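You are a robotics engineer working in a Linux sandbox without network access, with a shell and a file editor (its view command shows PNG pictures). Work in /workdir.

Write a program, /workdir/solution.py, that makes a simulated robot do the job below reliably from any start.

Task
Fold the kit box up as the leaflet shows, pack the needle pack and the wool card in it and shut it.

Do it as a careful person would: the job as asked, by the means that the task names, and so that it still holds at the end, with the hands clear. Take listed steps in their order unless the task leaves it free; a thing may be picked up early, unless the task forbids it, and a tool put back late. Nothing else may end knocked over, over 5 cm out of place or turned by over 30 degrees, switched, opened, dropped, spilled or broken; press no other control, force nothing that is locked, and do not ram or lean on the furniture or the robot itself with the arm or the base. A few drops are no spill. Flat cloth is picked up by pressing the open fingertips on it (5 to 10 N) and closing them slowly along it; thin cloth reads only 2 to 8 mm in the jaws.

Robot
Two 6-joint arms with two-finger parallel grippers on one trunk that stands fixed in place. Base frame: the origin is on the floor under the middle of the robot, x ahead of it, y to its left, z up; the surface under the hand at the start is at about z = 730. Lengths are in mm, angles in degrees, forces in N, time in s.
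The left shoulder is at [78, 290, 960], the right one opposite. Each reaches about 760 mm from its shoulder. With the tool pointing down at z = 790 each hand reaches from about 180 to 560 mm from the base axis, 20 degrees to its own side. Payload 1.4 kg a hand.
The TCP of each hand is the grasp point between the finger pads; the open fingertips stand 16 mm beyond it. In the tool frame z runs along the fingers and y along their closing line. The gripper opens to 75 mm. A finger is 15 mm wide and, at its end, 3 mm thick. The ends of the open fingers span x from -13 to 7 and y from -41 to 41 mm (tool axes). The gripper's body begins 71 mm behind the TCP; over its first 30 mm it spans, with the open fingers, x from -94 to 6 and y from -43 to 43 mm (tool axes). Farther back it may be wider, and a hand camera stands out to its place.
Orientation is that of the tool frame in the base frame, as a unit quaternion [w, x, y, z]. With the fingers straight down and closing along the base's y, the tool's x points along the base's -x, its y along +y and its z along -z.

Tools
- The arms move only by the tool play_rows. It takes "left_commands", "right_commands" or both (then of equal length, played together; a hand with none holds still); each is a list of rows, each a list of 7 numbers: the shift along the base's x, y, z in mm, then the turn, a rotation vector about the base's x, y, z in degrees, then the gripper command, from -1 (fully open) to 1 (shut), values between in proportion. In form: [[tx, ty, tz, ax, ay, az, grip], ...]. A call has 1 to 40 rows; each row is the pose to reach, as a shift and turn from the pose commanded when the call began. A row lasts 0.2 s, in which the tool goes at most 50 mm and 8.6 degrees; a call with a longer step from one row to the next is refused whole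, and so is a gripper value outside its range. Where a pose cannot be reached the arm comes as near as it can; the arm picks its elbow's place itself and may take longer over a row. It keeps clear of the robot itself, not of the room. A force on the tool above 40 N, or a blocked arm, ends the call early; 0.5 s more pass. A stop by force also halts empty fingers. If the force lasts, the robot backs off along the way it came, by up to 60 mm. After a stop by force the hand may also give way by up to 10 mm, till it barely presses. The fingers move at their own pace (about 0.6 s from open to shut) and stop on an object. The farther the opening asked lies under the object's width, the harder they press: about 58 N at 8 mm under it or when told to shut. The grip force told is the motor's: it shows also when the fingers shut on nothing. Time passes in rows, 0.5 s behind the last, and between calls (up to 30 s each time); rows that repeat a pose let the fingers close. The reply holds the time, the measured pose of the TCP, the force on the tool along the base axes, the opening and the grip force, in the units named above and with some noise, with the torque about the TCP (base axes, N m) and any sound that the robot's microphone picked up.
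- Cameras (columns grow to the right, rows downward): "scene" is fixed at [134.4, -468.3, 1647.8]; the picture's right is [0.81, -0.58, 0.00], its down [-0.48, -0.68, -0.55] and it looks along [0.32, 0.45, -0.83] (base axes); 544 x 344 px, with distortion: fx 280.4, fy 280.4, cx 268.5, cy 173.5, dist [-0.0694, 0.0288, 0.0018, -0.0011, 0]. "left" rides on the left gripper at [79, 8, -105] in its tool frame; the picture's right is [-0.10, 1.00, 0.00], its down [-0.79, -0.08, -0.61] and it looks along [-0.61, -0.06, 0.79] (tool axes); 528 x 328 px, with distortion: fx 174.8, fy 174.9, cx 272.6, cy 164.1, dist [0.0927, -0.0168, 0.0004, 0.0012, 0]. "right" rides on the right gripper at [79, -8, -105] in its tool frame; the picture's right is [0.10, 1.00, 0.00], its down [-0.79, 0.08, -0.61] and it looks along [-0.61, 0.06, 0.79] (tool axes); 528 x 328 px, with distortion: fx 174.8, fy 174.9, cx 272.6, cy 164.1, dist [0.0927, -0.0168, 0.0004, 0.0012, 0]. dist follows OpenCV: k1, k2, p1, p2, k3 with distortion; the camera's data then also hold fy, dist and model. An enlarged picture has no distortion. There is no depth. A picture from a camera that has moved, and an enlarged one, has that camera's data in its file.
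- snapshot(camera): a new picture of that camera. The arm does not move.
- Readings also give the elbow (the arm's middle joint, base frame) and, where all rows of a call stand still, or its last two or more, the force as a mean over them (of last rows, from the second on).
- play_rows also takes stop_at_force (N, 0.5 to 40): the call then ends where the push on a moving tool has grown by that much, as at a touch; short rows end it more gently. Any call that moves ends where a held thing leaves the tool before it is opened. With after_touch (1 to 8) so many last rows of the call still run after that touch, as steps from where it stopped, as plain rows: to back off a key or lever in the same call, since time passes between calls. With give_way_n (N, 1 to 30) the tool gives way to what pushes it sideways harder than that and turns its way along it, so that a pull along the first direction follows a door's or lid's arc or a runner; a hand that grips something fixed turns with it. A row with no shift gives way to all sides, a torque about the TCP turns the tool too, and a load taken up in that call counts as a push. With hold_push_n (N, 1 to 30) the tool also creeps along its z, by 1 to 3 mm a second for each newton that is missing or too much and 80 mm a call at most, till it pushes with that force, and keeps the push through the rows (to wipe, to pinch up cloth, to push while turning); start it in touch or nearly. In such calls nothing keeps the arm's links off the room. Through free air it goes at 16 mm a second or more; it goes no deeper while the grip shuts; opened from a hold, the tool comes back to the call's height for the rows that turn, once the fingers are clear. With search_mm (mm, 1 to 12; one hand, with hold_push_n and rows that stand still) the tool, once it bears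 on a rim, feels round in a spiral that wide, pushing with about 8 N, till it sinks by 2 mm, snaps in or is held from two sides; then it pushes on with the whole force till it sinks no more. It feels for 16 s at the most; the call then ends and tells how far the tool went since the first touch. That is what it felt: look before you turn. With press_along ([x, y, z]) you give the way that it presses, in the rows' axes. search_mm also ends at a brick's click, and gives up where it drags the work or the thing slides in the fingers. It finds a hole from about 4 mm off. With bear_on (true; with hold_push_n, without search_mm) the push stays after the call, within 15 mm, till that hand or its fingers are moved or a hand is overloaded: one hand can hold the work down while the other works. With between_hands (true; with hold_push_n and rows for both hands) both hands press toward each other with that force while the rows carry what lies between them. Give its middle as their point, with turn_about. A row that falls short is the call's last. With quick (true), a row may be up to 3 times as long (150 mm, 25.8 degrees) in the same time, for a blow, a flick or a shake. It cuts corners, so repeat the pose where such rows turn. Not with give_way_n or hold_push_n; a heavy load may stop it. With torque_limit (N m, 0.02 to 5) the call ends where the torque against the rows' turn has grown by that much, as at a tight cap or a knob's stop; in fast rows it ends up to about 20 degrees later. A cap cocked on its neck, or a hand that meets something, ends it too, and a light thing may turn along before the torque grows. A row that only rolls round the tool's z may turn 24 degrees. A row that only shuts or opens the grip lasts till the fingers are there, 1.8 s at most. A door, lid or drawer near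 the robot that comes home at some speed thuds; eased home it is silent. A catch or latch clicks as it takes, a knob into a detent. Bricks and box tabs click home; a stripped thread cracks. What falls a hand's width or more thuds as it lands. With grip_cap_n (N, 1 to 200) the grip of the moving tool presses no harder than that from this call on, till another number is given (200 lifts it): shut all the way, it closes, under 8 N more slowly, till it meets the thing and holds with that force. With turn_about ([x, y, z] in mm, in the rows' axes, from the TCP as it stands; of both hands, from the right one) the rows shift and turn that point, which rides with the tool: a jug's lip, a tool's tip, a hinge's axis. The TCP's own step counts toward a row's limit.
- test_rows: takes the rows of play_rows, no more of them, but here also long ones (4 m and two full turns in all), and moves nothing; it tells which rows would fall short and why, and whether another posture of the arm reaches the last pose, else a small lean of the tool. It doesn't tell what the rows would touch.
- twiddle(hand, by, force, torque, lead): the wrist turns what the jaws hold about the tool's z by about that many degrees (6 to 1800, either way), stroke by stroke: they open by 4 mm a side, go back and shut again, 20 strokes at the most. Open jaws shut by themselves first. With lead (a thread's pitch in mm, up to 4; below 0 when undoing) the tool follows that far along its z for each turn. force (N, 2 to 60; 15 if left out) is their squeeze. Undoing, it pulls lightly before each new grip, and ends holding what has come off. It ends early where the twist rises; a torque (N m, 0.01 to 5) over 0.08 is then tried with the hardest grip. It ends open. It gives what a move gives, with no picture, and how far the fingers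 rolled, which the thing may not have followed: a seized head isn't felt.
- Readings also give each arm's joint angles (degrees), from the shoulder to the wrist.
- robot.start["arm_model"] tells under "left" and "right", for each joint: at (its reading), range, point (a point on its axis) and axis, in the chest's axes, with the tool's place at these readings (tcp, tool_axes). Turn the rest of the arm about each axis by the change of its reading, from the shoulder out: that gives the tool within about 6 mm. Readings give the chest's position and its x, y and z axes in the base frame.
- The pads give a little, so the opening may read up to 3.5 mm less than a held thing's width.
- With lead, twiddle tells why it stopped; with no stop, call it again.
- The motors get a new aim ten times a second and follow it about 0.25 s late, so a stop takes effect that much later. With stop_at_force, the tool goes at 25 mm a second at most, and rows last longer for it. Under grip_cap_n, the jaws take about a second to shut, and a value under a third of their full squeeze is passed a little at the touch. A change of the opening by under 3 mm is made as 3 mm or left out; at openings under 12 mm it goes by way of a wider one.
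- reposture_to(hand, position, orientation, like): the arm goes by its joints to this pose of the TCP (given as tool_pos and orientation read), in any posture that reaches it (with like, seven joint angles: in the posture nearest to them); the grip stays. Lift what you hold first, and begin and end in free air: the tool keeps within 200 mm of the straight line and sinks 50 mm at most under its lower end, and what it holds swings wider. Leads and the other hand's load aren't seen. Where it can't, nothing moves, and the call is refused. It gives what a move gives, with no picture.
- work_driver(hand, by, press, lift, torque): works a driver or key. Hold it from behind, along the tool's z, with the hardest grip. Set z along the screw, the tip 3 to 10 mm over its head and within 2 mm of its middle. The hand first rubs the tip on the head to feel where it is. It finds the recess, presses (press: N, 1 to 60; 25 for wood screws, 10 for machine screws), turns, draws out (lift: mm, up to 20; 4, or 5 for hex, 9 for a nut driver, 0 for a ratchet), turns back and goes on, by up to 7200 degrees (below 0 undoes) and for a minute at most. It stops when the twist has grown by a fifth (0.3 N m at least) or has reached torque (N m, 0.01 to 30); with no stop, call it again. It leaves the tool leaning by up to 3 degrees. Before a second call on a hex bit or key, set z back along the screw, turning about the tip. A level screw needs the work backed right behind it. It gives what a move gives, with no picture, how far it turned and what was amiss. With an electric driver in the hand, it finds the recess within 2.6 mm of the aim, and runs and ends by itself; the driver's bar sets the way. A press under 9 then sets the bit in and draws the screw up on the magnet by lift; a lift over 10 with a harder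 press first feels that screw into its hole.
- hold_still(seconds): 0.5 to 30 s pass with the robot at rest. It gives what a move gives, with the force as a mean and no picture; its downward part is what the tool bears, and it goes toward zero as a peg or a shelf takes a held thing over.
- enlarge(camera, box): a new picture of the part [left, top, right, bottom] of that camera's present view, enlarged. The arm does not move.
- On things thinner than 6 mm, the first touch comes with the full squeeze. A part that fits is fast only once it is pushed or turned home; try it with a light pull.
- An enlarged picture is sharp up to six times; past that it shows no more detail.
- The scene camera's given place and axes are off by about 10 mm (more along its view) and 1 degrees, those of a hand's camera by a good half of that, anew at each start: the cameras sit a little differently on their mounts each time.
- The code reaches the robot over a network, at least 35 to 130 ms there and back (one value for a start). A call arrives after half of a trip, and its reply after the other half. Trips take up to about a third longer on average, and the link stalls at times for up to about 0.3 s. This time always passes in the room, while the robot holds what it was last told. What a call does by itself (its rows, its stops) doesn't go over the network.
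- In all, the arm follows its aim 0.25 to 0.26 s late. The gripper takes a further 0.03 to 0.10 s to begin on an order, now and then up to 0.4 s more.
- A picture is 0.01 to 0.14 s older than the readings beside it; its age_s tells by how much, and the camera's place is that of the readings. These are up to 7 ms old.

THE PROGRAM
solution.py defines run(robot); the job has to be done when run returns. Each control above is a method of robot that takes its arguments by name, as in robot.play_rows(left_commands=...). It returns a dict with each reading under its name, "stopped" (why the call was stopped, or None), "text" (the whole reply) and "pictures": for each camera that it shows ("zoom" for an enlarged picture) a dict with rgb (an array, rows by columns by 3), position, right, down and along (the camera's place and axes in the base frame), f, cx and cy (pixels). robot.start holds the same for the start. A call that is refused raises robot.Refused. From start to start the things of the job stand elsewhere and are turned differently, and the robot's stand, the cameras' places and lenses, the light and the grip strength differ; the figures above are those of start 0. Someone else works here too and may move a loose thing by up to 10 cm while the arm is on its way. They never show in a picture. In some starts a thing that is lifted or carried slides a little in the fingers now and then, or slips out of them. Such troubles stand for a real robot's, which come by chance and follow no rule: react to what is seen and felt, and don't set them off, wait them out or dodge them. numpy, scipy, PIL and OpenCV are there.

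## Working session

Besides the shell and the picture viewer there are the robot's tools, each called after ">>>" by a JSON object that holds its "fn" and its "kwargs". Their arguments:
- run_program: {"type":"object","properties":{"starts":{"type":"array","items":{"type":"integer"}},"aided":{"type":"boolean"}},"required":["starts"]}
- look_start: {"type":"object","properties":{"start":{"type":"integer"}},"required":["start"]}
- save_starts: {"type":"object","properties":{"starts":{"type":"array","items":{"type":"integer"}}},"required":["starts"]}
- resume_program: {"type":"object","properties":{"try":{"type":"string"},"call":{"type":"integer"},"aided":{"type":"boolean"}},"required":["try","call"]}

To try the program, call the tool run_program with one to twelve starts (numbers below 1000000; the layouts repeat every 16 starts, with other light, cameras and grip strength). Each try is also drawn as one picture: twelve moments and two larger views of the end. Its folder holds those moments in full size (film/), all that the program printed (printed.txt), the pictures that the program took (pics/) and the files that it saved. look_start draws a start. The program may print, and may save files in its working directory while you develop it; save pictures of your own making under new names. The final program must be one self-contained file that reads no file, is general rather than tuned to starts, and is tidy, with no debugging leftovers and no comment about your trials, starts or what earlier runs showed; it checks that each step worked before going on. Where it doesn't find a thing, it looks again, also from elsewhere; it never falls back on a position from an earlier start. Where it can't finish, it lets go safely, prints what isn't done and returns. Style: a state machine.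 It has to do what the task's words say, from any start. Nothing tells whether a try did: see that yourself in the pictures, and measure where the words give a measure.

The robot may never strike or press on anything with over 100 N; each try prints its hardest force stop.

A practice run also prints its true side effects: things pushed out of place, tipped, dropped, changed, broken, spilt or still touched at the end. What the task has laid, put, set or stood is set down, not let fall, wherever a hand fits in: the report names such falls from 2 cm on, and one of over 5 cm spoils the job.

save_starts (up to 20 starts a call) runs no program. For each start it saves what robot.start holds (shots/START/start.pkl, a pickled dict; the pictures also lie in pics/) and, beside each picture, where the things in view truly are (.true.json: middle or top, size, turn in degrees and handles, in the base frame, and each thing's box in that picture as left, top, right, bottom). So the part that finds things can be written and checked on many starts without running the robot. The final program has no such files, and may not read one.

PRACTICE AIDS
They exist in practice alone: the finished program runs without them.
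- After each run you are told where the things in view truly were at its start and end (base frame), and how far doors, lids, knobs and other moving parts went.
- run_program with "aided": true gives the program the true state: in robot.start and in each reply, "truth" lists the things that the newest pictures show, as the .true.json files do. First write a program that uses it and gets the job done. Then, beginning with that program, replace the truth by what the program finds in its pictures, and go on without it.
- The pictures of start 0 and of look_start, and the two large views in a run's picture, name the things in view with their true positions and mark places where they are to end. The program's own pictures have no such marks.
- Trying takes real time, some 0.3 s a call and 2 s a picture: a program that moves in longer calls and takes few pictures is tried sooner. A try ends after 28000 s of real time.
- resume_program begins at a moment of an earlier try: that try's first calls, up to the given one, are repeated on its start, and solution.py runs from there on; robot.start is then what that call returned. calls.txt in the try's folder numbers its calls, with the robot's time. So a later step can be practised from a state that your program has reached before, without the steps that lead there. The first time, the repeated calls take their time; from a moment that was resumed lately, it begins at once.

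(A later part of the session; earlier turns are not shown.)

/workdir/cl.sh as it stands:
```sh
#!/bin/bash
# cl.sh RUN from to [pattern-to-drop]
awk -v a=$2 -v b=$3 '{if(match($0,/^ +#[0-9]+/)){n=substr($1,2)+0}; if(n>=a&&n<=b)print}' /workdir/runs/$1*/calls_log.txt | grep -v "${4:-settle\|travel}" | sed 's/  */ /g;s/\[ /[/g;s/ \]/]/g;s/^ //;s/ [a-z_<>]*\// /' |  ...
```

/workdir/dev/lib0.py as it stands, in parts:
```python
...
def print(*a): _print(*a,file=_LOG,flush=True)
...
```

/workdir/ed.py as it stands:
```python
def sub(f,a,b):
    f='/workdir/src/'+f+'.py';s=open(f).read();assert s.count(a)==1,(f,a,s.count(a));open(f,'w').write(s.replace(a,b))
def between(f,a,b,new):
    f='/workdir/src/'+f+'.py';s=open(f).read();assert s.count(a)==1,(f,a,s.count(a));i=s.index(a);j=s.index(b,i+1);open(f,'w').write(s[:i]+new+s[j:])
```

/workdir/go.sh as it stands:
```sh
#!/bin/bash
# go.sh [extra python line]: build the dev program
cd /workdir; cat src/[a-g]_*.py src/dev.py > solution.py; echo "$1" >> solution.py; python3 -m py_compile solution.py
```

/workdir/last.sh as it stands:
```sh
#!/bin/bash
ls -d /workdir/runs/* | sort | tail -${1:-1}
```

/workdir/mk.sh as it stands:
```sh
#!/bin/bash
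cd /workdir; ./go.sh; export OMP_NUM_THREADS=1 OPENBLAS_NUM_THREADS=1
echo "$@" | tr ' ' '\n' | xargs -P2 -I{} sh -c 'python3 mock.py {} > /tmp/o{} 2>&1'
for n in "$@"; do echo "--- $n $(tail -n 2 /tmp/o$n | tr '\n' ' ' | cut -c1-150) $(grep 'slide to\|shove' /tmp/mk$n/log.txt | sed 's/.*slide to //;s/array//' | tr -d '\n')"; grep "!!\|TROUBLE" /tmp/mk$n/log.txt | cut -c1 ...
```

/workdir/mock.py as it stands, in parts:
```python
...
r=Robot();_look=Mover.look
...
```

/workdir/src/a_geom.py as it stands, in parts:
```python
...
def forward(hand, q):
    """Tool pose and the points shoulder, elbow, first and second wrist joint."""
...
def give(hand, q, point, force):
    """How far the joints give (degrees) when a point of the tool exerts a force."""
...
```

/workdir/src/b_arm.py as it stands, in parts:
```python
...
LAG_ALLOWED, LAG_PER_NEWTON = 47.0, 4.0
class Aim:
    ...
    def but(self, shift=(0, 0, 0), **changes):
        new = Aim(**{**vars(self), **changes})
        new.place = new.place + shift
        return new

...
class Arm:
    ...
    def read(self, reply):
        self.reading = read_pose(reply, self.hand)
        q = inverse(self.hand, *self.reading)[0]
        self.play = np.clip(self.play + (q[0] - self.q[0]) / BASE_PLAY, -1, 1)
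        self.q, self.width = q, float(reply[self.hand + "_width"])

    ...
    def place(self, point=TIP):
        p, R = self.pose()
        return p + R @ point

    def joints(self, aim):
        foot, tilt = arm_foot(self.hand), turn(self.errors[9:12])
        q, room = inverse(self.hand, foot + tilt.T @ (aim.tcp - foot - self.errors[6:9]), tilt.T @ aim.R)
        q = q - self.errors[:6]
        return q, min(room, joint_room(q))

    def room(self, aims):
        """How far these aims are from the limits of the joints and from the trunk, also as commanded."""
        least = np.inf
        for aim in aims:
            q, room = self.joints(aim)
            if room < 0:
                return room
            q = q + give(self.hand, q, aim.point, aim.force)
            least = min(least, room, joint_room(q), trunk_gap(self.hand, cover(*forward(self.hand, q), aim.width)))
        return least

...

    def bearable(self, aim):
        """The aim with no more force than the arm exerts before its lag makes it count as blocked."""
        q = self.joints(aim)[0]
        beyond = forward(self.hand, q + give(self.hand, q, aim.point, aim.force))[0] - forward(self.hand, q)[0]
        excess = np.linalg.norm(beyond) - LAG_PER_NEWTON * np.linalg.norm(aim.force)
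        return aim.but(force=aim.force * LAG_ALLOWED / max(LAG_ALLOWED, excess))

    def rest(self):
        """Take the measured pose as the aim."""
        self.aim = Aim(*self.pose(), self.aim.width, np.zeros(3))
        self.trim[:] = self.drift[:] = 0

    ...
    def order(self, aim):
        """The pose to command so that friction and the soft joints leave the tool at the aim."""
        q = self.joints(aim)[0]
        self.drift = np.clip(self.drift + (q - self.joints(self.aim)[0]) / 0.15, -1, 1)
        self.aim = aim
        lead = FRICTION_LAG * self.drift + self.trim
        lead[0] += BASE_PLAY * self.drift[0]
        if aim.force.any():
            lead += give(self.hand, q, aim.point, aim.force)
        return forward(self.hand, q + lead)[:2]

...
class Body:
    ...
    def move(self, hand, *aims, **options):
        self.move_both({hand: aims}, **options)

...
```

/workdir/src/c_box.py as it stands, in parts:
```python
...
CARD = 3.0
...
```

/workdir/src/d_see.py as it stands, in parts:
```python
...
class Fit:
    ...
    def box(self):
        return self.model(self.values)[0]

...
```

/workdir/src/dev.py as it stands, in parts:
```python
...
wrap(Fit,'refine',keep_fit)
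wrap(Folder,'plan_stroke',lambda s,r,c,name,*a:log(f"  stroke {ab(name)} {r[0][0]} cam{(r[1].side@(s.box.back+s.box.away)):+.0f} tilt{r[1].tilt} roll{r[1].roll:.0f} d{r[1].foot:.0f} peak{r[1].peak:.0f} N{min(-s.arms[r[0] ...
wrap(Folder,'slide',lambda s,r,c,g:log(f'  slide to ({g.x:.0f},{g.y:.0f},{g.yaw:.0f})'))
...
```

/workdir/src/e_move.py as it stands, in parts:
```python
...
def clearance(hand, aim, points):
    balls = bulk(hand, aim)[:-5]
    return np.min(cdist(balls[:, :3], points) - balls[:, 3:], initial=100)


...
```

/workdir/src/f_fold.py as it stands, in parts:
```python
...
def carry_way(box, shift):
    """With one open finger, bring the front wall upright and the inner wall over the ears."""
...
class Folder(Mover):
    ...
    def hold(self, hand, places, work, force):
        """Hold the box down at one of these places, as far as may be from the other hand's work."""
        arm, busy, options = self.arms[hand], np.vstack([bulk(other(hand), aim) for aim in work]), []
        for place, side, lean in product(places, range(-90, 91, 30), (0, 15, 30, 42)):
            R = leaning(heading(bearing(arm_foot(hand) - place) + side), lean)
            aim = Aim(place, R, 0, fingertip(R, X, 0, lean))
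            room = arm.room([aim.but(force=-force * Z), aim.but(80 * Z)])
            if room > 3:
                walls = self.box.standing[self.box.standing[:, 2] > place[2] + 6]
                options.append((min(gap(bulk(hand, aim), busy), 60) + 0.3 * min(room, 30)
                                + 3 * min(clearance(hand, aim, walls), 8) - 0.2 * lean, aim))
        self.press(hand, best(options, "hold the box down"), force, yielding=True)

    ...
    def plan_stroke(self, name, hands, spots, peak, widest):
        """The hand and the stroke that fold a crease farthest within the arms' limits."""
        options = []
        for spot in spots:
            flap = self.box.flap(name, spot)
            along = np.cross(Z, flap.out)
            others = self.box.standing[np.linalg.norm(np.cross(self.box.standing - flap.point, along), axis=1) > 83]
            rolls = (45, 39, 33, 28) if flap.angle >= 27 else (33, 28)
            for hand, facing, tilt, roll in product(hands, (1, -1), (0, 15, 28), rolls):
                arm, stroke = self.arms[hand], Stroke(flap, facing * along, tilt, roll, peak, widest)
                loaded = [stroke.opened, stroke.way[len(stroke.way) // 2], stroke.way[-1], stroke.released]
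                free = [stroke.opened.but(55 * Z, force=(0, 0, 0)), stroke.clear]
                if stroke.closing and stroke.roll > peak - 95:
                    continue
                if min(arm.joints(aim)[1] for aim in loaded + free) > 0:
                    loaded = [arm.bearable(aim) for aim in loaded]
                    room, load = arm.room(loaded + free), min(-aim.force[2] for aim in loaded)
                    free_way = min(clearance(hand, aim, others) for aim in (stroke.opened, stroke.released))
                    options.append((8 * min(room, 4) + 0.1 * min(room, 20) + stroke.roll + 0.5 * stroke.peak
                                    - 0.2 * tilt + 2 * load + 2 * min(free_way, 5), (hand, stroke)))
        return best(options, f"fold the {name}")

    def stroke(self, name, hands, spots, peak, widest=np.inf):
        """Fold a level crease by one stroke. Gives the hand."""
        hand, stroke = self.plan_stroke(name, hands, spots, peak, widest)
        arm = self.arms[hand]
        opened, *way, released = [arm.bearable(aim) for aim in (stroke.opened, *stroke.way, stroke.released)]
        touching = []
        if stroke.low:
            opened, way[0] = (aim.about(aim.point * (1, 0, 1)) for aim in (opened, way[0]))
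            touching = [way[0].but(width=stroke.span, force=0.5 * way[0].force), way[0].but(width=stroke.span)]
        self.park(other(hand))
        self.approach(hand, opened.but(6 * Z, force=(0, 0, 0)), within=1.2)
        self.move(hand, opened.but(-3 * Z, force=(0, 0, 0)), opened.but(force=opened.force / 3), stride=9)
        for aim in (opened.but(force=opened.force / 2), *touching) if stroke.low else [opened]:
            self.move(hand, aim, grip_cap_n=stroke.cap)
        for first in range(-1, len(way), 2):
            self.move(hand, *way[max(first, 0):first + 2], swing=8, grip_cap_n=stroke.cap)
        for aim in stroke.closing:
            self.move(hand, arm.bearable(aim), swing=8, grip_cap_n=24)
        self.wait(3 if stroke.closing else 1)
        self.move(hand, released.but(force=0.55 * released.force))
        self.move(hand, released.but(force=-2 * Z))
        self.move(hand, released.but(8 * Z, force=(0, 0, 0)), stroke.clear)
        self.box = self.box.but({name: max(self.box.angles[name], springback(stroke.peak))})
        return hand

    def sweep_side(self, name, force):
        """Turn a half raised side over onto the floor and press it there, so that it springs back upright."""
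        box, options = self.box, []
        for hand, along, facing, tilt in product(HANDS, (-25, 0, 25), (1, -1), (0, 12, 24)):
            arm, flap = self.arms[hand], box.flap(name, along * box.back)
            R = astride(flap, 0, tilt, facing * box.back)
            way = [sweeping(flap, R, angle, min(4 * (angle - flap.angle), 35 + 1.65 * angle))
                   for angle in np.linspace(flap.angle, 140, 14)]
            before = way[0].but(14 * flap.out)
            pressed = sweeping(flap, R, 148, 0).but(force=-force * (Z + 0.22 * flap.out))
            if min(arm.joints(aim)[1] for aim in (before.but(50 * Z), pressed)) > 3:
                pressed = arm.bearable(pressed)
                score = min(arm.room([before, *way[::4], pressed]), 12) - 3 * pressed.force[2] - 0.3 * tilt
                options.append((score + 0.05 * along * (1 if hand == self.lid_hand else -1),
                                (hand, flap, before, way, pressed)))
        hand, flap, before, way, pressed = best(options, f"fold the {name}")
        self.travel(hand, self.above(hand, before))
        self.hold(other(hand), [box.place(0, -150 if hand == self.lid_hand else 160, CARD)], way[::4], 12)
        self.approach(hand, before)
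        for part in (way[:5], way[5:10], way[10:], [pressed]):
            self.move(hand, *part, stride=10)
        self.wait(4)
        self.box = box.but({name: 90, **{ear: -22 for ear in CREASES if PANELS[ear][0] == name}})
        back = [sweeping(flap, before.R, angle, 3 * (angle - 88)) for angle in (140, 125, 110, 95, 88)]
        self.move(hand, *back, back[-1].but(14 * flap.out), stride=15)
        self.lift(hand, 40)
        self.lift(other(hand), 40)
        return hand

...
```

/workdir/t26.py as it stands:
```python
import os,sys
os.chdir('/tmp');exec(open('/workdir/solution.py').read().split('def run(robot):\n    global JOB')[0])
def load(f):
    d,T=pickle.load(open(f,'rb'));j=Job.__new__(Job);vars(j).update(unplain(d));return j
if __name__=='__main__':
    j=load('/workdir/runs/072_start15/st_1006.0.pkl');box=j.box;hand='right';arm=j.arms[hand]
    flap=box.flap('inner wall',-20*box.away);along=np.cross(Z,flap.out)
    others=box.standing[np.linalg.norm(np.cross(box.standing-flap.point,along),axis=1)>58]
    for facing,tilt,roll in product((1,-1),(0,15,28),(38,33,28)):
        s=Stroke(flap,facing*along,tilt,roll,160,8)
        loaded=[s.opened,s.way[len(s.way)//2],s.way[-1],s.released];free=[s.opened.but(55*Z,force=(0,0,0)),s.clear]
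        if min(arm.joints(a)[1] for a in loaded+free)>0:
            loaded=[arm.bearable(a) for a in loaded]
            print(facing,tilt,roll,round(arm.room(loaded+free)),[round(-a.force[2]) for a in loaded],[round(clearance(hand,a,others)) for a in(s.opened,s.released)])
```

```bash
cd /workdir && cat $(./last.sh)/log.txt | cut -c1-220
```

```text
resumed /workdir/runs/075_start15/st_1223.7.pkl
== inner_wall #615 t=1223.7 real=103 [398, -21] 3.0 t0 fw=43 iw=17 lbe=91 lfe=92 ls=86 rbe=91 rfe=91 rs=85 wt=41
  NOTE inner_wall/lock_front:1448 row 1 (left hand): the arm was blocked (hand on something o
  TROUBLE Trouble('the robot stopped a move') ['inner_wall:1839', 'w:1985', 'lock_front:1448', 'work:1236', 'move_both:368', 'play:404']
  see r (396,-18,2) err[-3.9  5.5  1.1] fw=51/51 iw=33/23 q0.98/399/2
  NOTE inner_wall/lock_front:1448 row 2 (left hand): the arm was blocked (hand on something o
  TROUBLE Trouble('the robot stopped a move') ['inner_wall:1839', 'w:1985', 'lock_front:1448', 'work:1236', 'move_both:368', 'play:404']
  see r (396,-17,1) err[-4.3  4.6  0.4] fw=52/51 iw=31/23 q0.97/381/2
  NOTE inner_wall/lock_front:1448 row 1 (left hand): the arm was blocked (hand on something o
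  TROUBLE Trouble('the robot stopped a move') ['inner_wall:1839', 'w:1985', 'lock_front:1448', 'work:1236', 'move_both:368', 'play:404']
  see r (396,-16,1) err[-3.7  3.9  1.3] fw=52/51 iw=31/23 q0.96/372/2
  NOTE inner_wall/lock_front:1448 row 2 (left hand): the arm was blocked (hand on something o
  TROUBLE Trouble('the robot stopped a move') ['inner_wall:1839', 'w:1985', 'lock_front:1448', 'work:1236', 'move_both:368', 'play:404']
  see r (398,-13,1) err[-3.   5.   0.6] fw=52/51 iw=31/23 q0.98/417/2
  NOTE inner_wall/lock_front:1448 row 1 (left hand): the arm was blocked (hand on something o
  TROUBLE Trouble('the robot stopped a move') ['inner_wall:1839', 'w:1985', 'lock_front:1448', 'work:1236', 'move_both:368', 'play:404']
  see r (397,-13,1) err[-2.6  5.   0.5] fw=52/51 iw=32/23 q0.97/422/2
  NOTE inner_wall/lock_front:1448 row 1 (left hand): the arm was blocked (hand on something o
  TROUBLE Trouble('the robot stopped a move') ['inner_wall:1839', 'w:1985', 'lock_front:1448', 'work:1236', 'move_both:368', 'play:404']
  see r (397,-14,0) err[-2.9  5.6  1.3] fw=52/51 iw=32/23 q0.98/419/2
  NOTE inner_wall/lock_front:1448 row 2 (left hand): the arm was blocked (hand on something o
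  TROUBLE Trouble('the robot stopped a move') ['inner_wall:1839', 'w:1985', 'lock_front:1448', 'work:1236', 'move_both:368', 'play:404']
  see r (396,-16,0) err[-3.5  4.2  1. ] fw=53/51 iw=31/23 q0.96/351/2
  NOTE inner_wall/lock_front:1448 row 1 (left hand): the arm was blocked (hand on something o
  TROUBLE Trouble('the robot stopped a move') ['inner_wall:1839', 'w:1985', 'lock_front:1448', 'work:1236', 'move_both:368', 'play:404']
END inner_wall #843 t=1671.2 real=320 [400, -21] -1.0 t0 fw=51 iw=24 lbe=91 lfe=89 ls=88 rbe=88 rfe=89 rs=87 wt=50 ([515.0, 435.0, 739.0], -1.0) ([490.0, -300.0, 740.0], -45.0)
```

```bash
cd /workdir && ./cl.sh 076 615 636 settle; grep -m1 -h "blocked" runs/076_start15/calls.txt; cat > t27.py <<'E'
from t26 import *
j=load('/workdir/runs/075_start15/st_1223.7.pkl');box=j.box
def press(hand,aim,force,yielding=False):
    arm=j.arms[hand];print(hand,aim.R[:,2],aim.R[:,0],arm.joints(aim)[0])
    for F in(-force*Z,-force*Z+3*box.back,-force*Z-3*box.back):
        a=aim.but(force=F);q=arm.joints(a)[0];g=give(hand,q,a.point,a.force);b=forward(hand,q+g)[0]-forward(hand,q)[0];print(F,g,b,np.linalg.norm(b),arm.bearable(a).force)
j.press=press
way=carry_way(box,-20*box.away)
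j.hold('left',[box.place(x,50,CARD) for x in(-15,0,15)],way,16)
E
python3 t27.py
```

```text
#616 travel:1021 r[-20.1 -126.2 96.8] m[0.1 -0.4 0.9] w46 F0 | [398, -21] 3.0 t0 fw=43 iw=17 wt=41
#617 travel:1021 l[12.5 44.2 48.1] m[4. 1.6 -0.5] w0 F1 r[-20.4 -126.5 96.6] m[0.4 -0.1 1.1] w46 F1 | [398, -21] 3.0 t0 fw=43 iw=17 wt=41
#618 travel:1021 l[11.2 48.5 12.8] m[3.8 1.5 -1.8] w0 F0 r[-20.5 -126.5 96.5] m[0.5 -0.1 1.3] w46 F1 | [398, -21] 3.0 t0 fw=43 iw=17 wt=41
#620 press:1217 l[11.6 51.2 -2.2] m[3.4 -1.2 5.2] w0 F12 r[-20.6 -126.5 96.4] m[0.6 -0.1 1.4] w46 F1 | [398, -21] 3.0 t0 fw=43 iw=17 wt=41
#621 travel:1021 l[10.9 51.2 -2.6] m[4.1 -1.2 5.6] w0 F13 r[-20.6 -126.6 69.] m[0.6 0. 1.3] w46 F1 | [398, -21] 3.0 t0 fw=43 iw=17 wt=41
#622 lock_front:1448 l[10.9 51.3 -2.6] m[4.1 -1.3 5.6] w0 F14 r[-20.8 -113.3 68.1] m[0.8 1.7 2.2] w46 F2 | [398, -21] 3.0 t0 fw=45 iw=18 wt=41
#623 lock_front:1448 l[11.2 50.4 -2.1] m[3.8 -0.4 5.1] w0 F12 r[-20.7 -81. 73.2] m[0.7 1.4 4.] w46 F1 | [398, -21] 3.0 t0 fw=68 iw=22 wt=43
#624 lock_front:1448 l[11.1 50.4 -2.2] m[3.9 -0.4 5.2] w0 F13 r[-21.8 -61.2 67.] m[1.8 1.4 5.9] w46 F2 | [398, -21] 3.0 t0 fw=80 iw=25 wt=51
#625 lock_front:1448 l[11.2 49.9 -1.9] m[3.8 0.1 4.9] w0 F13 r[-21.7 -49.2 58.3] m[1.7 3.8 4.8] w46 F3 | [398, -21] 3.0 t0 fw=90 iw=29 wt=58
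#626 lock_front:1448 l[9.3 51.1 -3.2] m[5.7 -1.1 6.2] w0 F12 r[-21.6 -49.1 50.] m[1.6 5. 3.8] w46 F4 | [398, -21] 3.0 t0 fw=90 iw=37 wt=67
#627 lock_front:1448 l[8.9 51.3 -3.6] m[6.1 -1.3 6.6] w0 F14 r[-21.3 -50.2 38.4] m[1.3 2.9 0.9] w46 F5 | [398, -21] 3.0 t0 fw=91 iw=43 wt=81
NOTE lock_front:1448 row 1 (left hand): the arm was blocked (hand on something o
#628 lock_front:1448 l[16.8 44.6 4.4] m[-1.8 5.4 -1.4] w0 F1 r[-22. -49.7 37.6] m[2. -2.4 -5.6] w46 F2 | [398, -21] 2.0 t0 fw=87 iw=38 wt=89
TROUBLE Trouble('the robot stopped a move') ['inner_wall:1839', 'w:1985', 'lock_front:1448', 'work:1236', 'move_both:368', 'play:404']
#629 let_go:1044 l[12.2 52.2 18.9] m[2.4 -1.2 1.2] w15 F2 r[-21.4 -78. 33.7] m[-0.5 -0.3 -0.1] w46 F3 | [400, -21] 1.0 t0 fw=87 iw=38 wt=88
#630 let_go:1045 l[-3.7 88.8 46.4] m[7.5 -5. 9.8] w15 F2 r[-21.4 -78.1 33.8] m[-0.5 -0.2 -0.2] w46 F2 | [400, -21] 1.0 t0 fw=87 iw=38 wt=88
#631 lift:1039 l[-1.9 88.4 76.3] m[5.7 -4.6 9.9] w15 F2 r[-21.5 -78. 33.8] m[-0.4 -0.3 -0.2] w46 F3 | [400, -21] 1.0 t0 fw=87 iw=38 wt=88
#632 travel:1021 r[-21.4 -78.1 34.] m[-0.6 -0.2 -0.4] w46 F2 | [400, -21] 1.0 t0 fw=86 iw=38 wt=88
#633 travel:1021 r[-21.4 -78.1 34.] m[-0.5 -0.2 -0.4] w46 F1 | [400, -21] 1.0 t0 fw=86 iw=38 wt=88
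#634 let_go:1044 r[-21.4 -78.6 33.6] m[-0.1 0.5 0.4] w61 F2 | [400, -21] 1.0 t0 fw=84 iw=34 wt=82
#635 let_go:1045 r[-21.6 -112. 66.8] m[0.8 0.7 4.5] w61 F1 | [400, -23] 1.0 t0 fw=58 iw=26 wt=56
#636 lift:1039 r[-21.6 -115. 96.9] m[0.8 3.6 4.4] w61 F2 | [400, -23] 1.0 t0 fw=51 iw=23 wt=49
left [ 0.5 -0.4 -0.7] [-0.6  0.5 -0.7] [ 39.6  35.3 126.6 -27.1  92.4  -0.1]
[ -0.  -0. -16.] [ 0.   5.8  3.8 13.9 -0.5  0.1] [-84.3  67.6 -74.6] 131.26964093915757 [ -0.   -0.  -11.2]
[ -0.2   3.  -16. ] [-0.8  6.2  4.5 16.6  1.9 -0.5] [-91.4  89.3 -79.7] 150.62966895328452 [-0.1  1.6 -8.8]
[  0.2  -3.  -16. ] [ 0.8  5.4  3.  11.3 -3.   0.8] [-77.9  45.8 -68. ] 113.15146262687959 [  0.2  -2.9 -15.7]
```

```bash
cd /workdir && python3 - <<'E'
from ed import *
between('b_arm','    def bearable(self, aim):','    def rest(self)','''    def bearable(self, aim):
        """As much of an aim's force as the arm exerts before its lag makes it count as blocked."""
        q = self.joints(aim)[0]
        beyond = forward(self.hand, q + give(self.hand, q, aim.point, aim.force))[0] - forward(self.hand, q)[0]
        excess = np.linalg.norm(beyond) - LAG_PER_NEWTON * np.linalg.norm(aim.force)
        return aim.force * LAG_ALLOWED / max(LAG_ALLOWED, excess)

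''')
sub('b_arm','''            q = q + give(self.hand, q, aim.point, aim.force)
            least''','''            if aim.force.any():
                q = q + give(self.hand, q, aim.point, self.bearable(aim))
            least''')
sub('b_arm','lead += give(self.hand, q, aim.point, aim.force)','lead += give(self.hand, q, aim.point, self.bearable(aim))')
sub('f_fold','''                    loaded = [arm.bearable(aim) for aim in loaded]
                    room, load = arm.room(loaded + free), min(-aim.force[2] for aim in loaded)
''','''                    room, load = arm.room(loaded + free), min(-arm.bearable(aim)[2] for aim in loaded)
''')
sub('f_fold','''        arm = self.arms[hand]
        opened, *way, released = [arm.bearable(aim) for aim in (stroke.opened, *stroke.way, stroke.released)]
        touching = []
''','''        opened, way, released, touching = stroke.opened, stroke.way, stroke.released, []
''')
sub('f_fold','self.move(hand, arm.bearable(aim), swing=8, grip_cap_n=24)','self.move(hand, aim, swing=8, grip_cap_n=24)')
sub('f_fold','''                pressed = arm.bearable(pressed)
                score = min(arm.room([before, *way[::4], pressed]), 12) - 3 * pressed.force[2] - 0.3 * tilt''','''                score = min(arm.room([before, *way[::4], pressed]), 12) - 3 * arm.bearable(pressed)[2] - 0.3 * tilt''')
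sub('f_fold','''            room = arm.room([aim.but(force=-force * Z), aim.but(80 * Z)])''','''            loaded = aim.but(force=-force * Z)
            room = arm.room([loaded, aim.but(80 * Z)])''')
sub('f_fold','''+ 3 * min(clearance(hand, aim, walls), 8) - 0.2 * lean, aim))''','''+ 3 * min(clearance(hand, aim, walls), 8) - 0.1 * lean - 3 * arm.bearable(loaded)[2], aim))''')
s=open('src/dev.py').read()
s=s.replace("-s.arms[r[0]].bearable(x).force[2]","-s.arms[r[0]].bearable(x)[2]").replace("room([s.arms[r[0]].bearable(x) for x in r[1].way])","room(r[1].way)")
open('src/dev.py','w').write(s)
E
grep -n bearable src/*.py | cut -c1-120; ./mk.sh 15; ./go.sh "STOP_AT='back_wall'"
```

```text
src/b_arm.py:86:                q = q + give(self.hand, q, aim.point, self.bearable(aim))
src/b_arm.py:106:    def bearable(self, aim):
src/b_arm.py:136:            lead += give(self.hand, q, aim.point, self.bearable(aim))
src/dev.py:57:wrap(Folder,'plan_stroke',lambda s,r,c,name,*a:log(f"  stroke {ab(name)} {r[0][0]} cam{(r[1].side@(s.box.b
src/f_fold.py:126:                                + 3 * min(clearance(hand, aim, walls), 8) - 0.1 * lean - 3 * arm.beara
src/f_fold.py:185:                    room, load = arm.room(loaded + free), min(-arm.bearable(aim)[2] for aim in loaded)
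src/f_fold.py:225:                score = min(arm.room([before, *way[::4], pressed]), 12) - 3 * arm.bearable(pressed)[2]
--- 15 The box is folded, packed and shut. mock ok 829 calls    shove needle pack ('right', ([  0., -80.,   0.]))(370,80,3)(420,60,3)(395,-30,3)(420,-50,3)
    !! left near body -4 arrange_for/arrange/slide 1260
```

>>> {"fn": "resume_program", "kwargs": {"try": "075_start15", "call": 615, "aided": true}}

```text
start 15: the program ran to its end; ended at 1755 s after 309 calls; force stops 0; side effects: none; picture: runs/077_start15/film.png
truly, at the start (base frame, mm): kit box middle [443.0, 50.0, 731.0], turned -23.0 degrees; needle pack middle [490.0, -221.0, 740.0], turned -45.0 degrees; kit box inside top [443.0, 52.0, 733.0], turned -23.0 degrees; wool card middle [515.0, 435.0, 739.0], turned -1.0 degrees; kit box left back ear middle [379.0, 187.0, 731.0], turned to 0.0 degrees (shut 90.0, open 0.0); kit box left lid wing middle [427.0, 276.0, 731.0], turned to 0.0 degrees (shut 90.0, open 0.0); kit box back wall middle [482.0, 144.0, 731.0], turned to -0.0 degrees (shut 90.0, open 0.0); kit box left side middle [339.0, 93.0, 731.0], turned to -0.0 degrees (shut 90.0, open 0.0); kit box lid middle [520.0, 234.0, 731.0], turned to 0.0 degrees (shut 90.0, open 0.0); kit box left front ear middle [300.0, -1.0, 731.0], turned to -0.0 degrees (shut 90.0, open 0.0); kit box inner wall middle [381.0, -97.0, 731.0], turned to -0.0 degrees (shut 90.0, open 0.0); kit box wall top middle [392.0, -71.0, 731.0], turned to -0.0 degrees (shut 90.0, open 0.0); kit box front wall middle [403.0, -44.0, 731.0], turned to -0.0 degrees (shut 90.0, open 0.0); kit box lid flap middle [556.0, 319.0, 731.0], turned to 0.0 degrees (shut 90.0, open 0.0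); kit box right back ear middle [585.0, 100.0, 731.0], turned to 0.0 degrees (shut 90.0, open 0.0); kit box right lid wing middle [615.0, 197.0, 731.0], turned to 0.0 degrees (shut 90.0, open 0.0)
truly, at the end (base frame, mm): kit box middle [412.0, -46.0, 732.0], turned 2.0 degrees; needle pack middle [490.0, -300.0, 740.0], turned -45.0 degrees; wool card middle [515.0, 435.0, 739.0], turned -1.0 degrees; kit box left lid wing middle [322.0, 153.0, 751.0], turned to 89.9 degrees (shut 90.0, open 0.0); kit box lid middle [404.0, 153.0, 731.0], turned to 0.1 degrees (shut 90.0, open 0.0); kit box left back ear middle [351.0, 25.0, 758.0], turned to 90.8 degrees (shut 90.0, open 0.0); kit box back wall middle [408.0, 57.0, 732.0], turned to -0.1 degrees (shut 90.0, open 0.0); kit box right lid wing middle [485.0, 160.0, 751.0], turned to 92.3 degrees (shut 90.0, open 0.0); kit box lid flap middle [401.0, 231.0, 752.0], turned to 73.9 degrees (shut 90.0, open 0.0); kit box right back ear middle [468.0, 29.0, 758.0], turned to 90.8 degrees (shut 90.0, open 0.0); kit box left side middle [325.0, -49.0, 757.0], turned to 88.7 degrees (shut 90.0, open 0.0); kit box right side middle [499.0, -42.0, 757.0], turned to 88.7 degrees (shut 90.0, open 0.0); kit box wall top middle [415.0, -119.0, 783.0], turned to 80.5 degrees (shut 90.0, open 0.0); kit box inner wall middle [415.0, -115.0, 758.0], turned to 98.6 degrees (shut 90.0, open 0.0); kit box front wall middle [415.0, -122.0, 757.0], turned to 89.5 degrees (shut 90.0, open 0.0); kit box right front ear middle [473.0, -117.0, 758.0], turned to 89.6 degrees (shut 90.0, open 0.0)
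truly, parts that move: kit box left back ear turns from 90 (shut) to 0 (open) degrees: 0 at the start, 0 to 91.3 on the way, 90.8 at the end; kit box left lid wing turns from 90 (shut) to 0 (open) degrees: 0 at the start, 0 to 156.2 on the way, 89.9 at the end; kit box back wall turns from 90 (shut) to 0 (open) degrees: -0 at the start, -0.3 to 0.7 on the way, -0.1 at the end; kit box left side turns from 90 (shut) to 0 (open) degrees: -0 at the start, -0 to 90 on the way, 88.7 at the end; kit box lid turns from 90 (shut) to 0 (open) degrees: 0 at the start, -0.1 to 0.9 on the way, 0.1 at the end; kit box left front ear turns from 90 (shut) to 0 (open) degrees: -0 at the start, -0 to 93.6 on the way, 89.6 at the end; kit box inner wall turns from 90 (shut) to 0 (open) degrees: -0 at the start, -0 to 110.2 on the way, 98.6 at the end; kit box wall top turns from 90 (shut) to 0 (open) degrees: -0 at the start, -0 to 97.7 on the way, 80.5 at the end
```

```bash
cd /workdir && cat $(./last.sh)/log.txt | cut -c1-220
```

```text
resumed /workdir/runs/075_start15/st_1223.7.pkl
== inner_wall #615 t=1223.7 real=0 [398, -21] 3.0 t0 fw=43 iw=17 lbe=91 lfe=92 ls=86 rbe=91 rfe=91 rs=85 wt=41
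  NOTE inner_wall/lock_front:1451  heard: click, click
  lock_front #615-647
  see r (395,-16,3) err[-1.8  3.6  0.5] fw=89/90 q0.97/264/2
  see r (394,-17,3) err[-3.3  2.9  0.4] fw=89/90 rs=90/89 ls=89/89 rbe=92/91 lbe=90/91 q0.99/234/2
== lid_creases #659 t=1302.4 real=42 [397, -20] 3.0 t0 fw=90 iw=99 lbe=91 lfe=90 ls=89 rbe=91 rfe=90 rs=89 wt=80
  stroke rlw l cam+1 tilt0 roll33 d10 peak40 N21 room37
  see l (393,-18,5) err[-3.1  2.9  1.5] rlw=14/14 q0.99/276/2
  stroke rlw l cam+1 tilt0 roll33 d21 peak63 N23 room39
  see l (390,-18,5) err[-3.   2.6  1.3] rlw=27/28 q0.99/283/2
  stroke rlw l cam+1 tilt0 roll45 d21 peak98 N21 room35
  see l (388,-18,5) err[-3.7  3.1  0.7] rlw=59/57 q0.87/293/2
  stroke rlw l cam+1 tilt0 roll45 d36 peak167 N23 room31
  see l (388,-18,5) err[-4.2  3.3  1. ] rlw=99/95 q0.93/282/2
  slide to (410,-50,3)
  see l (407,-46,5) err[-1.5  3.3  1.6] q0.98/157/1
  stroke llw l cam+1 tilt0 roll33 d10 peak40 N23 room22
  see l (405,-45,4) err[-3.7  4.3  1.3] llw=7/9 q0.99/454/2
  stroke llw l cam+1 tilt0 roll33 d17 peak53 N23 room21
  see l (406,-47,4) err[-3.6  4.5  0.6] llw=19/20 q0.95/405/2
  stroke llw l cam+1 tilt0 roll33 d22 peak70 N23 room19
  see l (407,-48,3) err[-4.3  4.3  1.2] llw=33/33 q0.97/378/2
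  stroke llw l cam+1 tilt15 roll45 d23 peak158 N23 room7
  see l (406,-49,3) err[-6.   3.5  0.9] llw=90/90 q0.98/424/2
  stroke lf l cam-1 tilt0 roll33 d10 peak40 N23 room33
  see l (408,-47,3) err[-3.6  3.2  0.8] lf=15/15 q0.99/487/2
  stroke lf l cam-1 tilt0 roll33 d23 peak66 N23 room31
  see l (408,-43,3) err[-3.7  4.6  0.7] lf=29/29 q0.99/380/2
  stroke lf l cam-1 tilt0 roll33 d23 peak85 N23 room31
  see l (409,-44,3) err[-3.3  3.   0.9] lf=45/45 q0.98/489/2
  stroke lf l cam-1 tilt0 roll33 d30 peak128 N23 room29
  see l (410,-43,3) err[-1.6  3.4  1.1] lf=73/74 q0.98/412/2
== back_wall #924 t=1754.4 real=307 [412, -46] 2.0 t0 fw=90 iw=99 lbe=91 lfe=90 llw=90 ls=89 lf=74 rbe=91 rfe=90 rlw=92 rs=89 wt=80
END back_wall #924 t=1754.4 real=307 [412, -46] 2.0 t0 fw=90 iw=99 lbe=91 lfe=90 llw=90 ls=89 lf=74 rbe=91 rfe=90 rlw=92 rs=89 wt=80 ([515.0, 435.0, 739.0], -1.0) ([490.0, -300.0, 740.0], -45.0)
```

```bash
cd /workdir && ./go.sh; tail -n 3 runs/077_start15/calls.txt; grep -n "1754\.[3-6]" runs/077_start15/calls.txt
```

```text
922 1751.6 s play_rows
923 1754.4 s play_rows
924 1754.5 s snapshot
923:923 1754.4 s play_rows
924:924 1754.5 s snapshot
```

>>> {"fn": "resume_program", "kwargs": {"try": "077_start15", "call": 924, "aided": true}}

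```text
start 15: the program ran to its end; ended at 2223 s after 204 calls; force stops 0; side effects: kit box on the floor; picture: runs/078_start15/film.png
truly, at the start (base frame, mm): kit box middle [443.0, 50.0, 731.0], turned -23.0 degrees; needle pack middle [490.0, -221.0, 740.0], turned -45.0 degrees; kit box inside top [443.0, 52.0, 733.0], turned -23.0 degrees; wool card middle [515.0, 435.0, 739.0], turned -1.0 degrees; kit box left back ear middle [379.0, 187.0, 731.0], turned to 0.0 degrees (shut 90.0, open 0.0); kit box left lid wing middle [427.0, 276.0, 731.0], turned to 0.0 degrees (shut 90.0, open 0.0); kit box back wall middle [482.0, 144.0, 731.0], turned to -0.0 degrees (shut 90.0, open 0.0); kit box left side middle [339.0, 93.0, 731.0], turned to -0.0 degrees (shut 90.0, open 0.0); kit box lid middle [520.0, 234.0, 731.0], turned to 0.0 degrees (shut 90.0, open 0.0); kit box left front ear middle [300.0, -1.0, 731.0], turned to -0.0 degrees (shut 90.0, open 0.0); kit box inner wall middle [381.0, -97.0, 731.0], turned to -0.0 degrees (shut 90.0, open 0.0); kit box wall top middle [392.0, -71.0, 731.0], turned to -0.0 degrees (shut 90.0, open 0.0); kit box front wall middle [403.0, -44.0, 731.0], turned to -0.0 degrees (shut 90.0, open 0.0); kit box lid flap middle [556.0, 319.0, 731.0], turned to 0.0 degrees (shut 90.0, open 0.0); kit box right back ear middle [585.0, 100.0, 731.0], turned to 0.0 degrees (shut 90.0, open 0.0); kit box right lid wing middle [615.0, 197.0, 731.0], turned to 0.0 degrees (shut 90.0, open 0.0)
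truly, at the end (base frame, mm): kit box middle [202.0, -423.0, 1.0], turned -131.0 degrees; needle pack middle [491.0, -303.0, 740.0], turned -44.0 degrees; kit box inside top [203.0, -425.0, 3.0], turned -131.0 degrees; wool card middle [419.0, -66.0, 739.0], turned 3.0 degrees; thread reel middle [577.0, -490.0, 751.0], turned -90.0 degrees; yellow t-shirt middle [465.0, -760.0, 732.0], its own corners (two of the hem, then the upper outer ends) [[283.0, -895.0, 732.0], [283.0, -626.0, 735.0], [553.0, -551.0, 733.0], [553.0, -969.0, 733.0]], the middle of its top edge [626.0, -760.0, 732.0], 100% lying open
truly, parts that move: kit box left back ear turns from 90 (shut) to 0 (open) degrees: 0 at the start, 0 to 91.3 on the way, 90.2 at the end; kit box left lid wing turns from 90 (shut) to 0 (open) degrees: 0 at the start, 0 to 156.2 on the way, 89.9 at the end; kit box back wall turns from 90 (shut) to 0 (open) degrees: -0 at the start, -0.3 to 90.5 on the way, 37.3 at the end; kit box left side turns from 90 (shut) to 0 (open) degrees: -0 at the start, -0 to 90 on the way, 88.7 at the end; kit box lid turns from 90 (shut) to 0 (open) degrees: 0 at the start, -1.3 to 12.1 on the way, -1.2 at the end; kit box left front ear turns from 90 (shut) to 0 (open) degrees: -0 at the start, -0 to 93.6 on the way, 89.6 at the end; kit box inner wall turns from 90 (shut) to 0 (open) degrees: -0 at the start, -0 to 110.2 on the way, 98.3 at the end; kit box wall top turns from 90 (shut) to 0 (open) degrees: -0 at the start, -0 to 97.7 on the way, 80.8 at the end
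While packing the box: the box does not show as it should.
While packing the box: the box does not show as it should.
While packing the box: the box does not show as it should.
While packing the box: the box does not show as it should.
While packing the box: the box does not show as it should.
While packing the box: the box does not show as it should.
While packing the box: the box does not show as it should.
While packing the box: the box does not show as it should.
While packing the box: the box does not show as it should.
While packing the box: the box does not show as it should.
Not done: packing the box, shutting the lid
```

```bash
cd /workdir && cat $(./last.sh)/log.txt | cut -c1-220
```

```text
resumed /workdir/runs/077_start15/st_1754.4.pkl
== back_wall #924 t=1754.4 real=236 [412, -46] 2.0 t0 fw=90 iw=99 lbe=91 lfe=90 llw=90 ls=89 lf=74 rbe=91 rfe=90 rlw=92 rs=89 wt=80
  lift_lid #924-942
  see l (409,-43,3) err[-2.8  3.4  0.9] bw=10/11 l=1/-1 q0.97/375/2
  sweep_lid #949-960
  see l (409,-42,3) err[-2.9  4.1  1.2] bw=42/41 l=-1/0 q0.94/353/2
== pack #967 t=1865.5 real=284 [412, -46] 2.0 t0 bw=41 fw=90 iw=99 lbe=91 lfe=90 llw=90 ls=89 lf=74 rbe=91 rfe=90 rlw=92 rs=89 wt=80
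  found wool card [504.9 441.7] 180 [-10.1   6.7   0.7] calls 3
  transfer wool card left [ 1.7 -0.  -9.8]
  TROUBLE Trouble('the box does not show as it should') ['pack:1921', 'w:1983', 'look:1105']
  NOTE look/travel:1022  heard: thud, thud
END pack #1128 t=2222.8 real=520 [202, -423] -131.0 t0 bw=37 fw=90 iw=98 lbe=90 lfe=90 llw=90 ls=89 lf=68 rbe=90 rfe=90 rlw=94 rs=89 wt=81 ([419.0, -66.0, 739.0], 3.0) ([491.0, -303.0, 740.0], -44.0)
```

View /workdir/runs/078_start15/film.png

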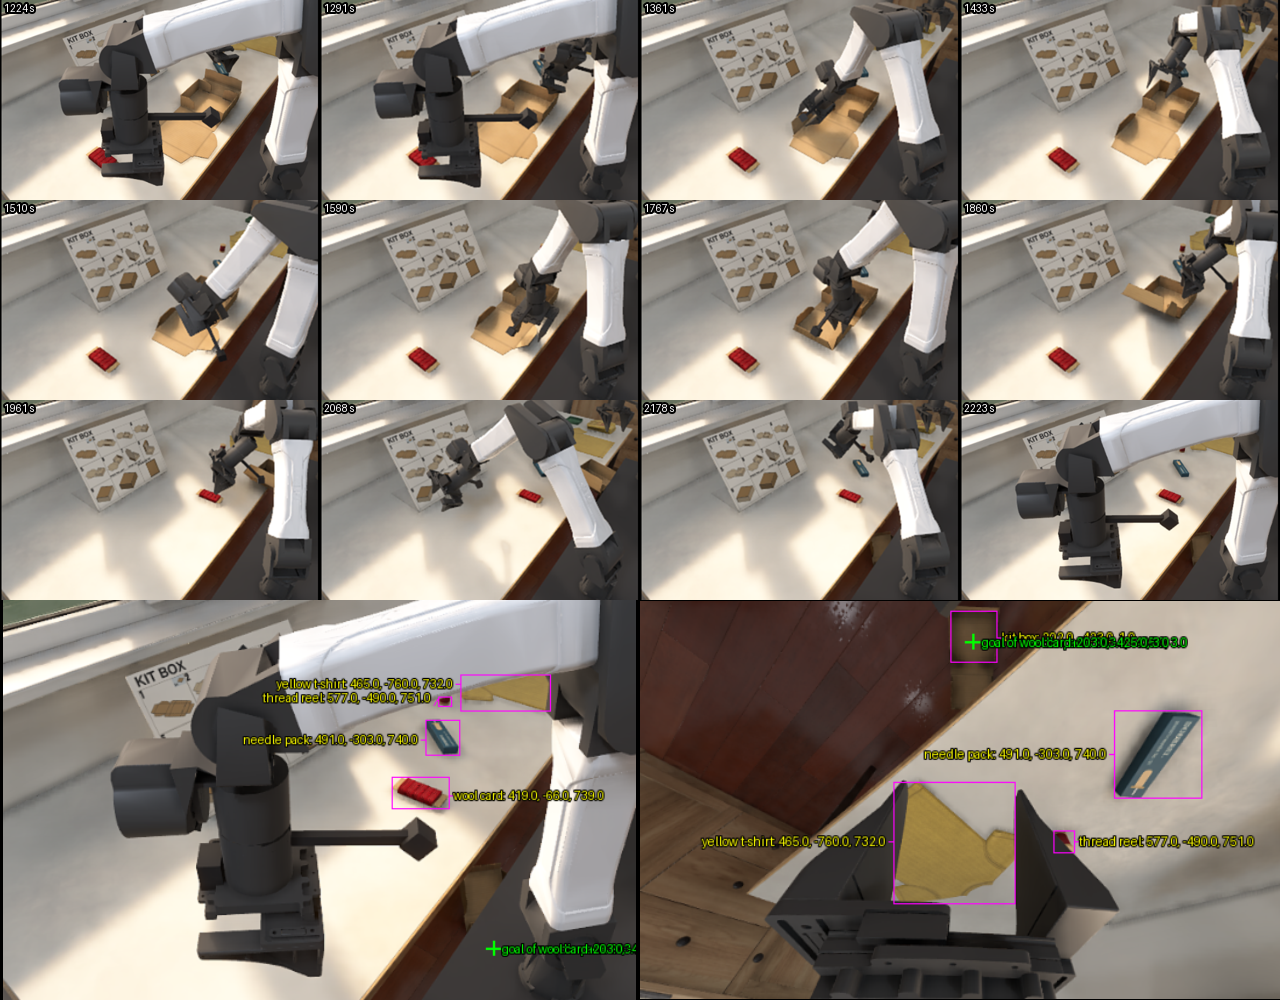

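```bash
cd /workdir && ./cl.sh 078 967 1012 settle
```

```text
#968 travel:1022 | [412, -46] 2.0 t0 bw=41 wt=80
#969 travel:1022 | [412, -46] 2.0 t0 bw=41 wt=80
found wool card [504.9 441.7] 180 [-10.1 6.7 0.7] calls 3
transfer wool card left [1.7 -0. -9.8]
#971 travel:1022 | [412, -46] 2.0 t0 bw=41 wt=80
#972 travel:1022 | [412, -46] 2.0 t0 bw=41 wt=80
#974 take_up:1713 | [412, -46] 2.0 t0 bw=41 wt=80
#975 take_up:1715 | [412, -46] 2.0 t0 bw=41 wt=80
#976 travel:1022 l[61.4 71.9 94.8] m[4.7 -7.5 9.8] w50 F5 | [364, -168] -9.0 t0 bw=52 wt=80
#977 travel:1022 l[-2.6 -15. 69.9] m[2.6 -4. -1.5] w50 F1 | [305, -242] -3.0 t0 bw=45 wt=80
#982 transfer:1900 l[3.7 -23.6 11.9] m[-3.7 4.6 -5.8] w50 F0 | [272, -282] -12.0 t14 bw=34 wt=80
#983 set_free:1719 l[3.6 -23.9 11.9] m[-3.6 4.9 -5.8] w60 F1 | [272, -282] -12.0 t13 bw=34 wt=80
#984 lift:1040 l[2.6 -23.9 70.4] m[-2.6 4.9 -4.4] w60 F4 | [273, -275] -12.0 t0 bw=34 wt=80
#985 travel:1022 l[-4.9 -2.8 105.5] m[2.5 -1. 2.8] w75 F2 | [273, -275] -12.0 t0 bw=34 wt=80
#987 travel:1022 l[-68.3 13.9 106.2] m[1.1 -1.6 2.1] w75 F2 | [267, -282] -1.0 t0 bw=34 wt=80
#989 travel:1022 l[-83.4 -79.5 104.2] m[3.5 -4.3 4.2] w75 F3 | [252, -342] 0.0 t0 bw=36 wt=80
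#991 travel:1022 l[-113.3 -77.1 108.] m[-10.6 4.8 0.4] w75 F4 | [250, -343] 2.0 t0 bw=36 wt=80
#993 travel:1022 l[-172. -148.3 92.1] m[0.4 -2.6 3.7] w75 F2 | [242, -376] -3.0 t4 bw=37 wt=80
TROUBLE Trouble('the box does not show as it should') ['pack:1921', 'w:1983', 'look:1105']
#995 travel:1022 | [242, -375] -3.0 t4 bw=36 wt=80
#996 travel:1022 | [242, -374] -4.0 t4 bw=36 wt=80
#997 travel:1022 l[-38.5 62. 111.5] m[-0.3 3.7 -1.6] w75 F2 | [242, -374] -4.0 t4 bw=36 wt=81
#998 travel:1022 l[-63.2 35.2 95.5] m[3.2 -0.8 0.5] w75 F1 | [242, -374] -4.0 t4 bw=36 wt=81
#1000 travel:1022 | [242, -374] -4.0 t4 bw=36 wt=81
#1001 travel:1022 | [242, -374] -4.0 t4 bw=36 wt=81
#1003 travel:1022 l[-47.5 24.2 102.6] m[1.4 1.1 -1.9] w75 F3 | [241, -374] -4.0 t5 bw=36 wt=81
#1004 travel:1022 l[-47.6 24.1 102.6] m[1.5 1.1 -1.9] w75 F3 | [241, -374] -4.0 t5 bw=36 wt=81
#1006 travel:1022 l[127.1 -136.9 140.6] m[0.9 1.6 -1.3] w75 F1 | [241, -374] -4.0 t5 bw=36 wt=81
#1008 travel:1022 l[-59.6 49.4 113.1] m[3. 0. -0.8] w75 F2 | [241, -374] -4.0 t5 bw=36 wt=81
#1010 travel:1022 | [241, -374] -4.0 t5 bw=36 wt=81
#1011 travel:1022 | [241, -374] -4.0 t5 bw=36 wt=81
#1012 travel:1022 l[-38.4 63. 114.7] m[-0.5 2.6 -4.9] w75 F1 | [241, -374] -4.0 t5 bw=36 wt=81
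```

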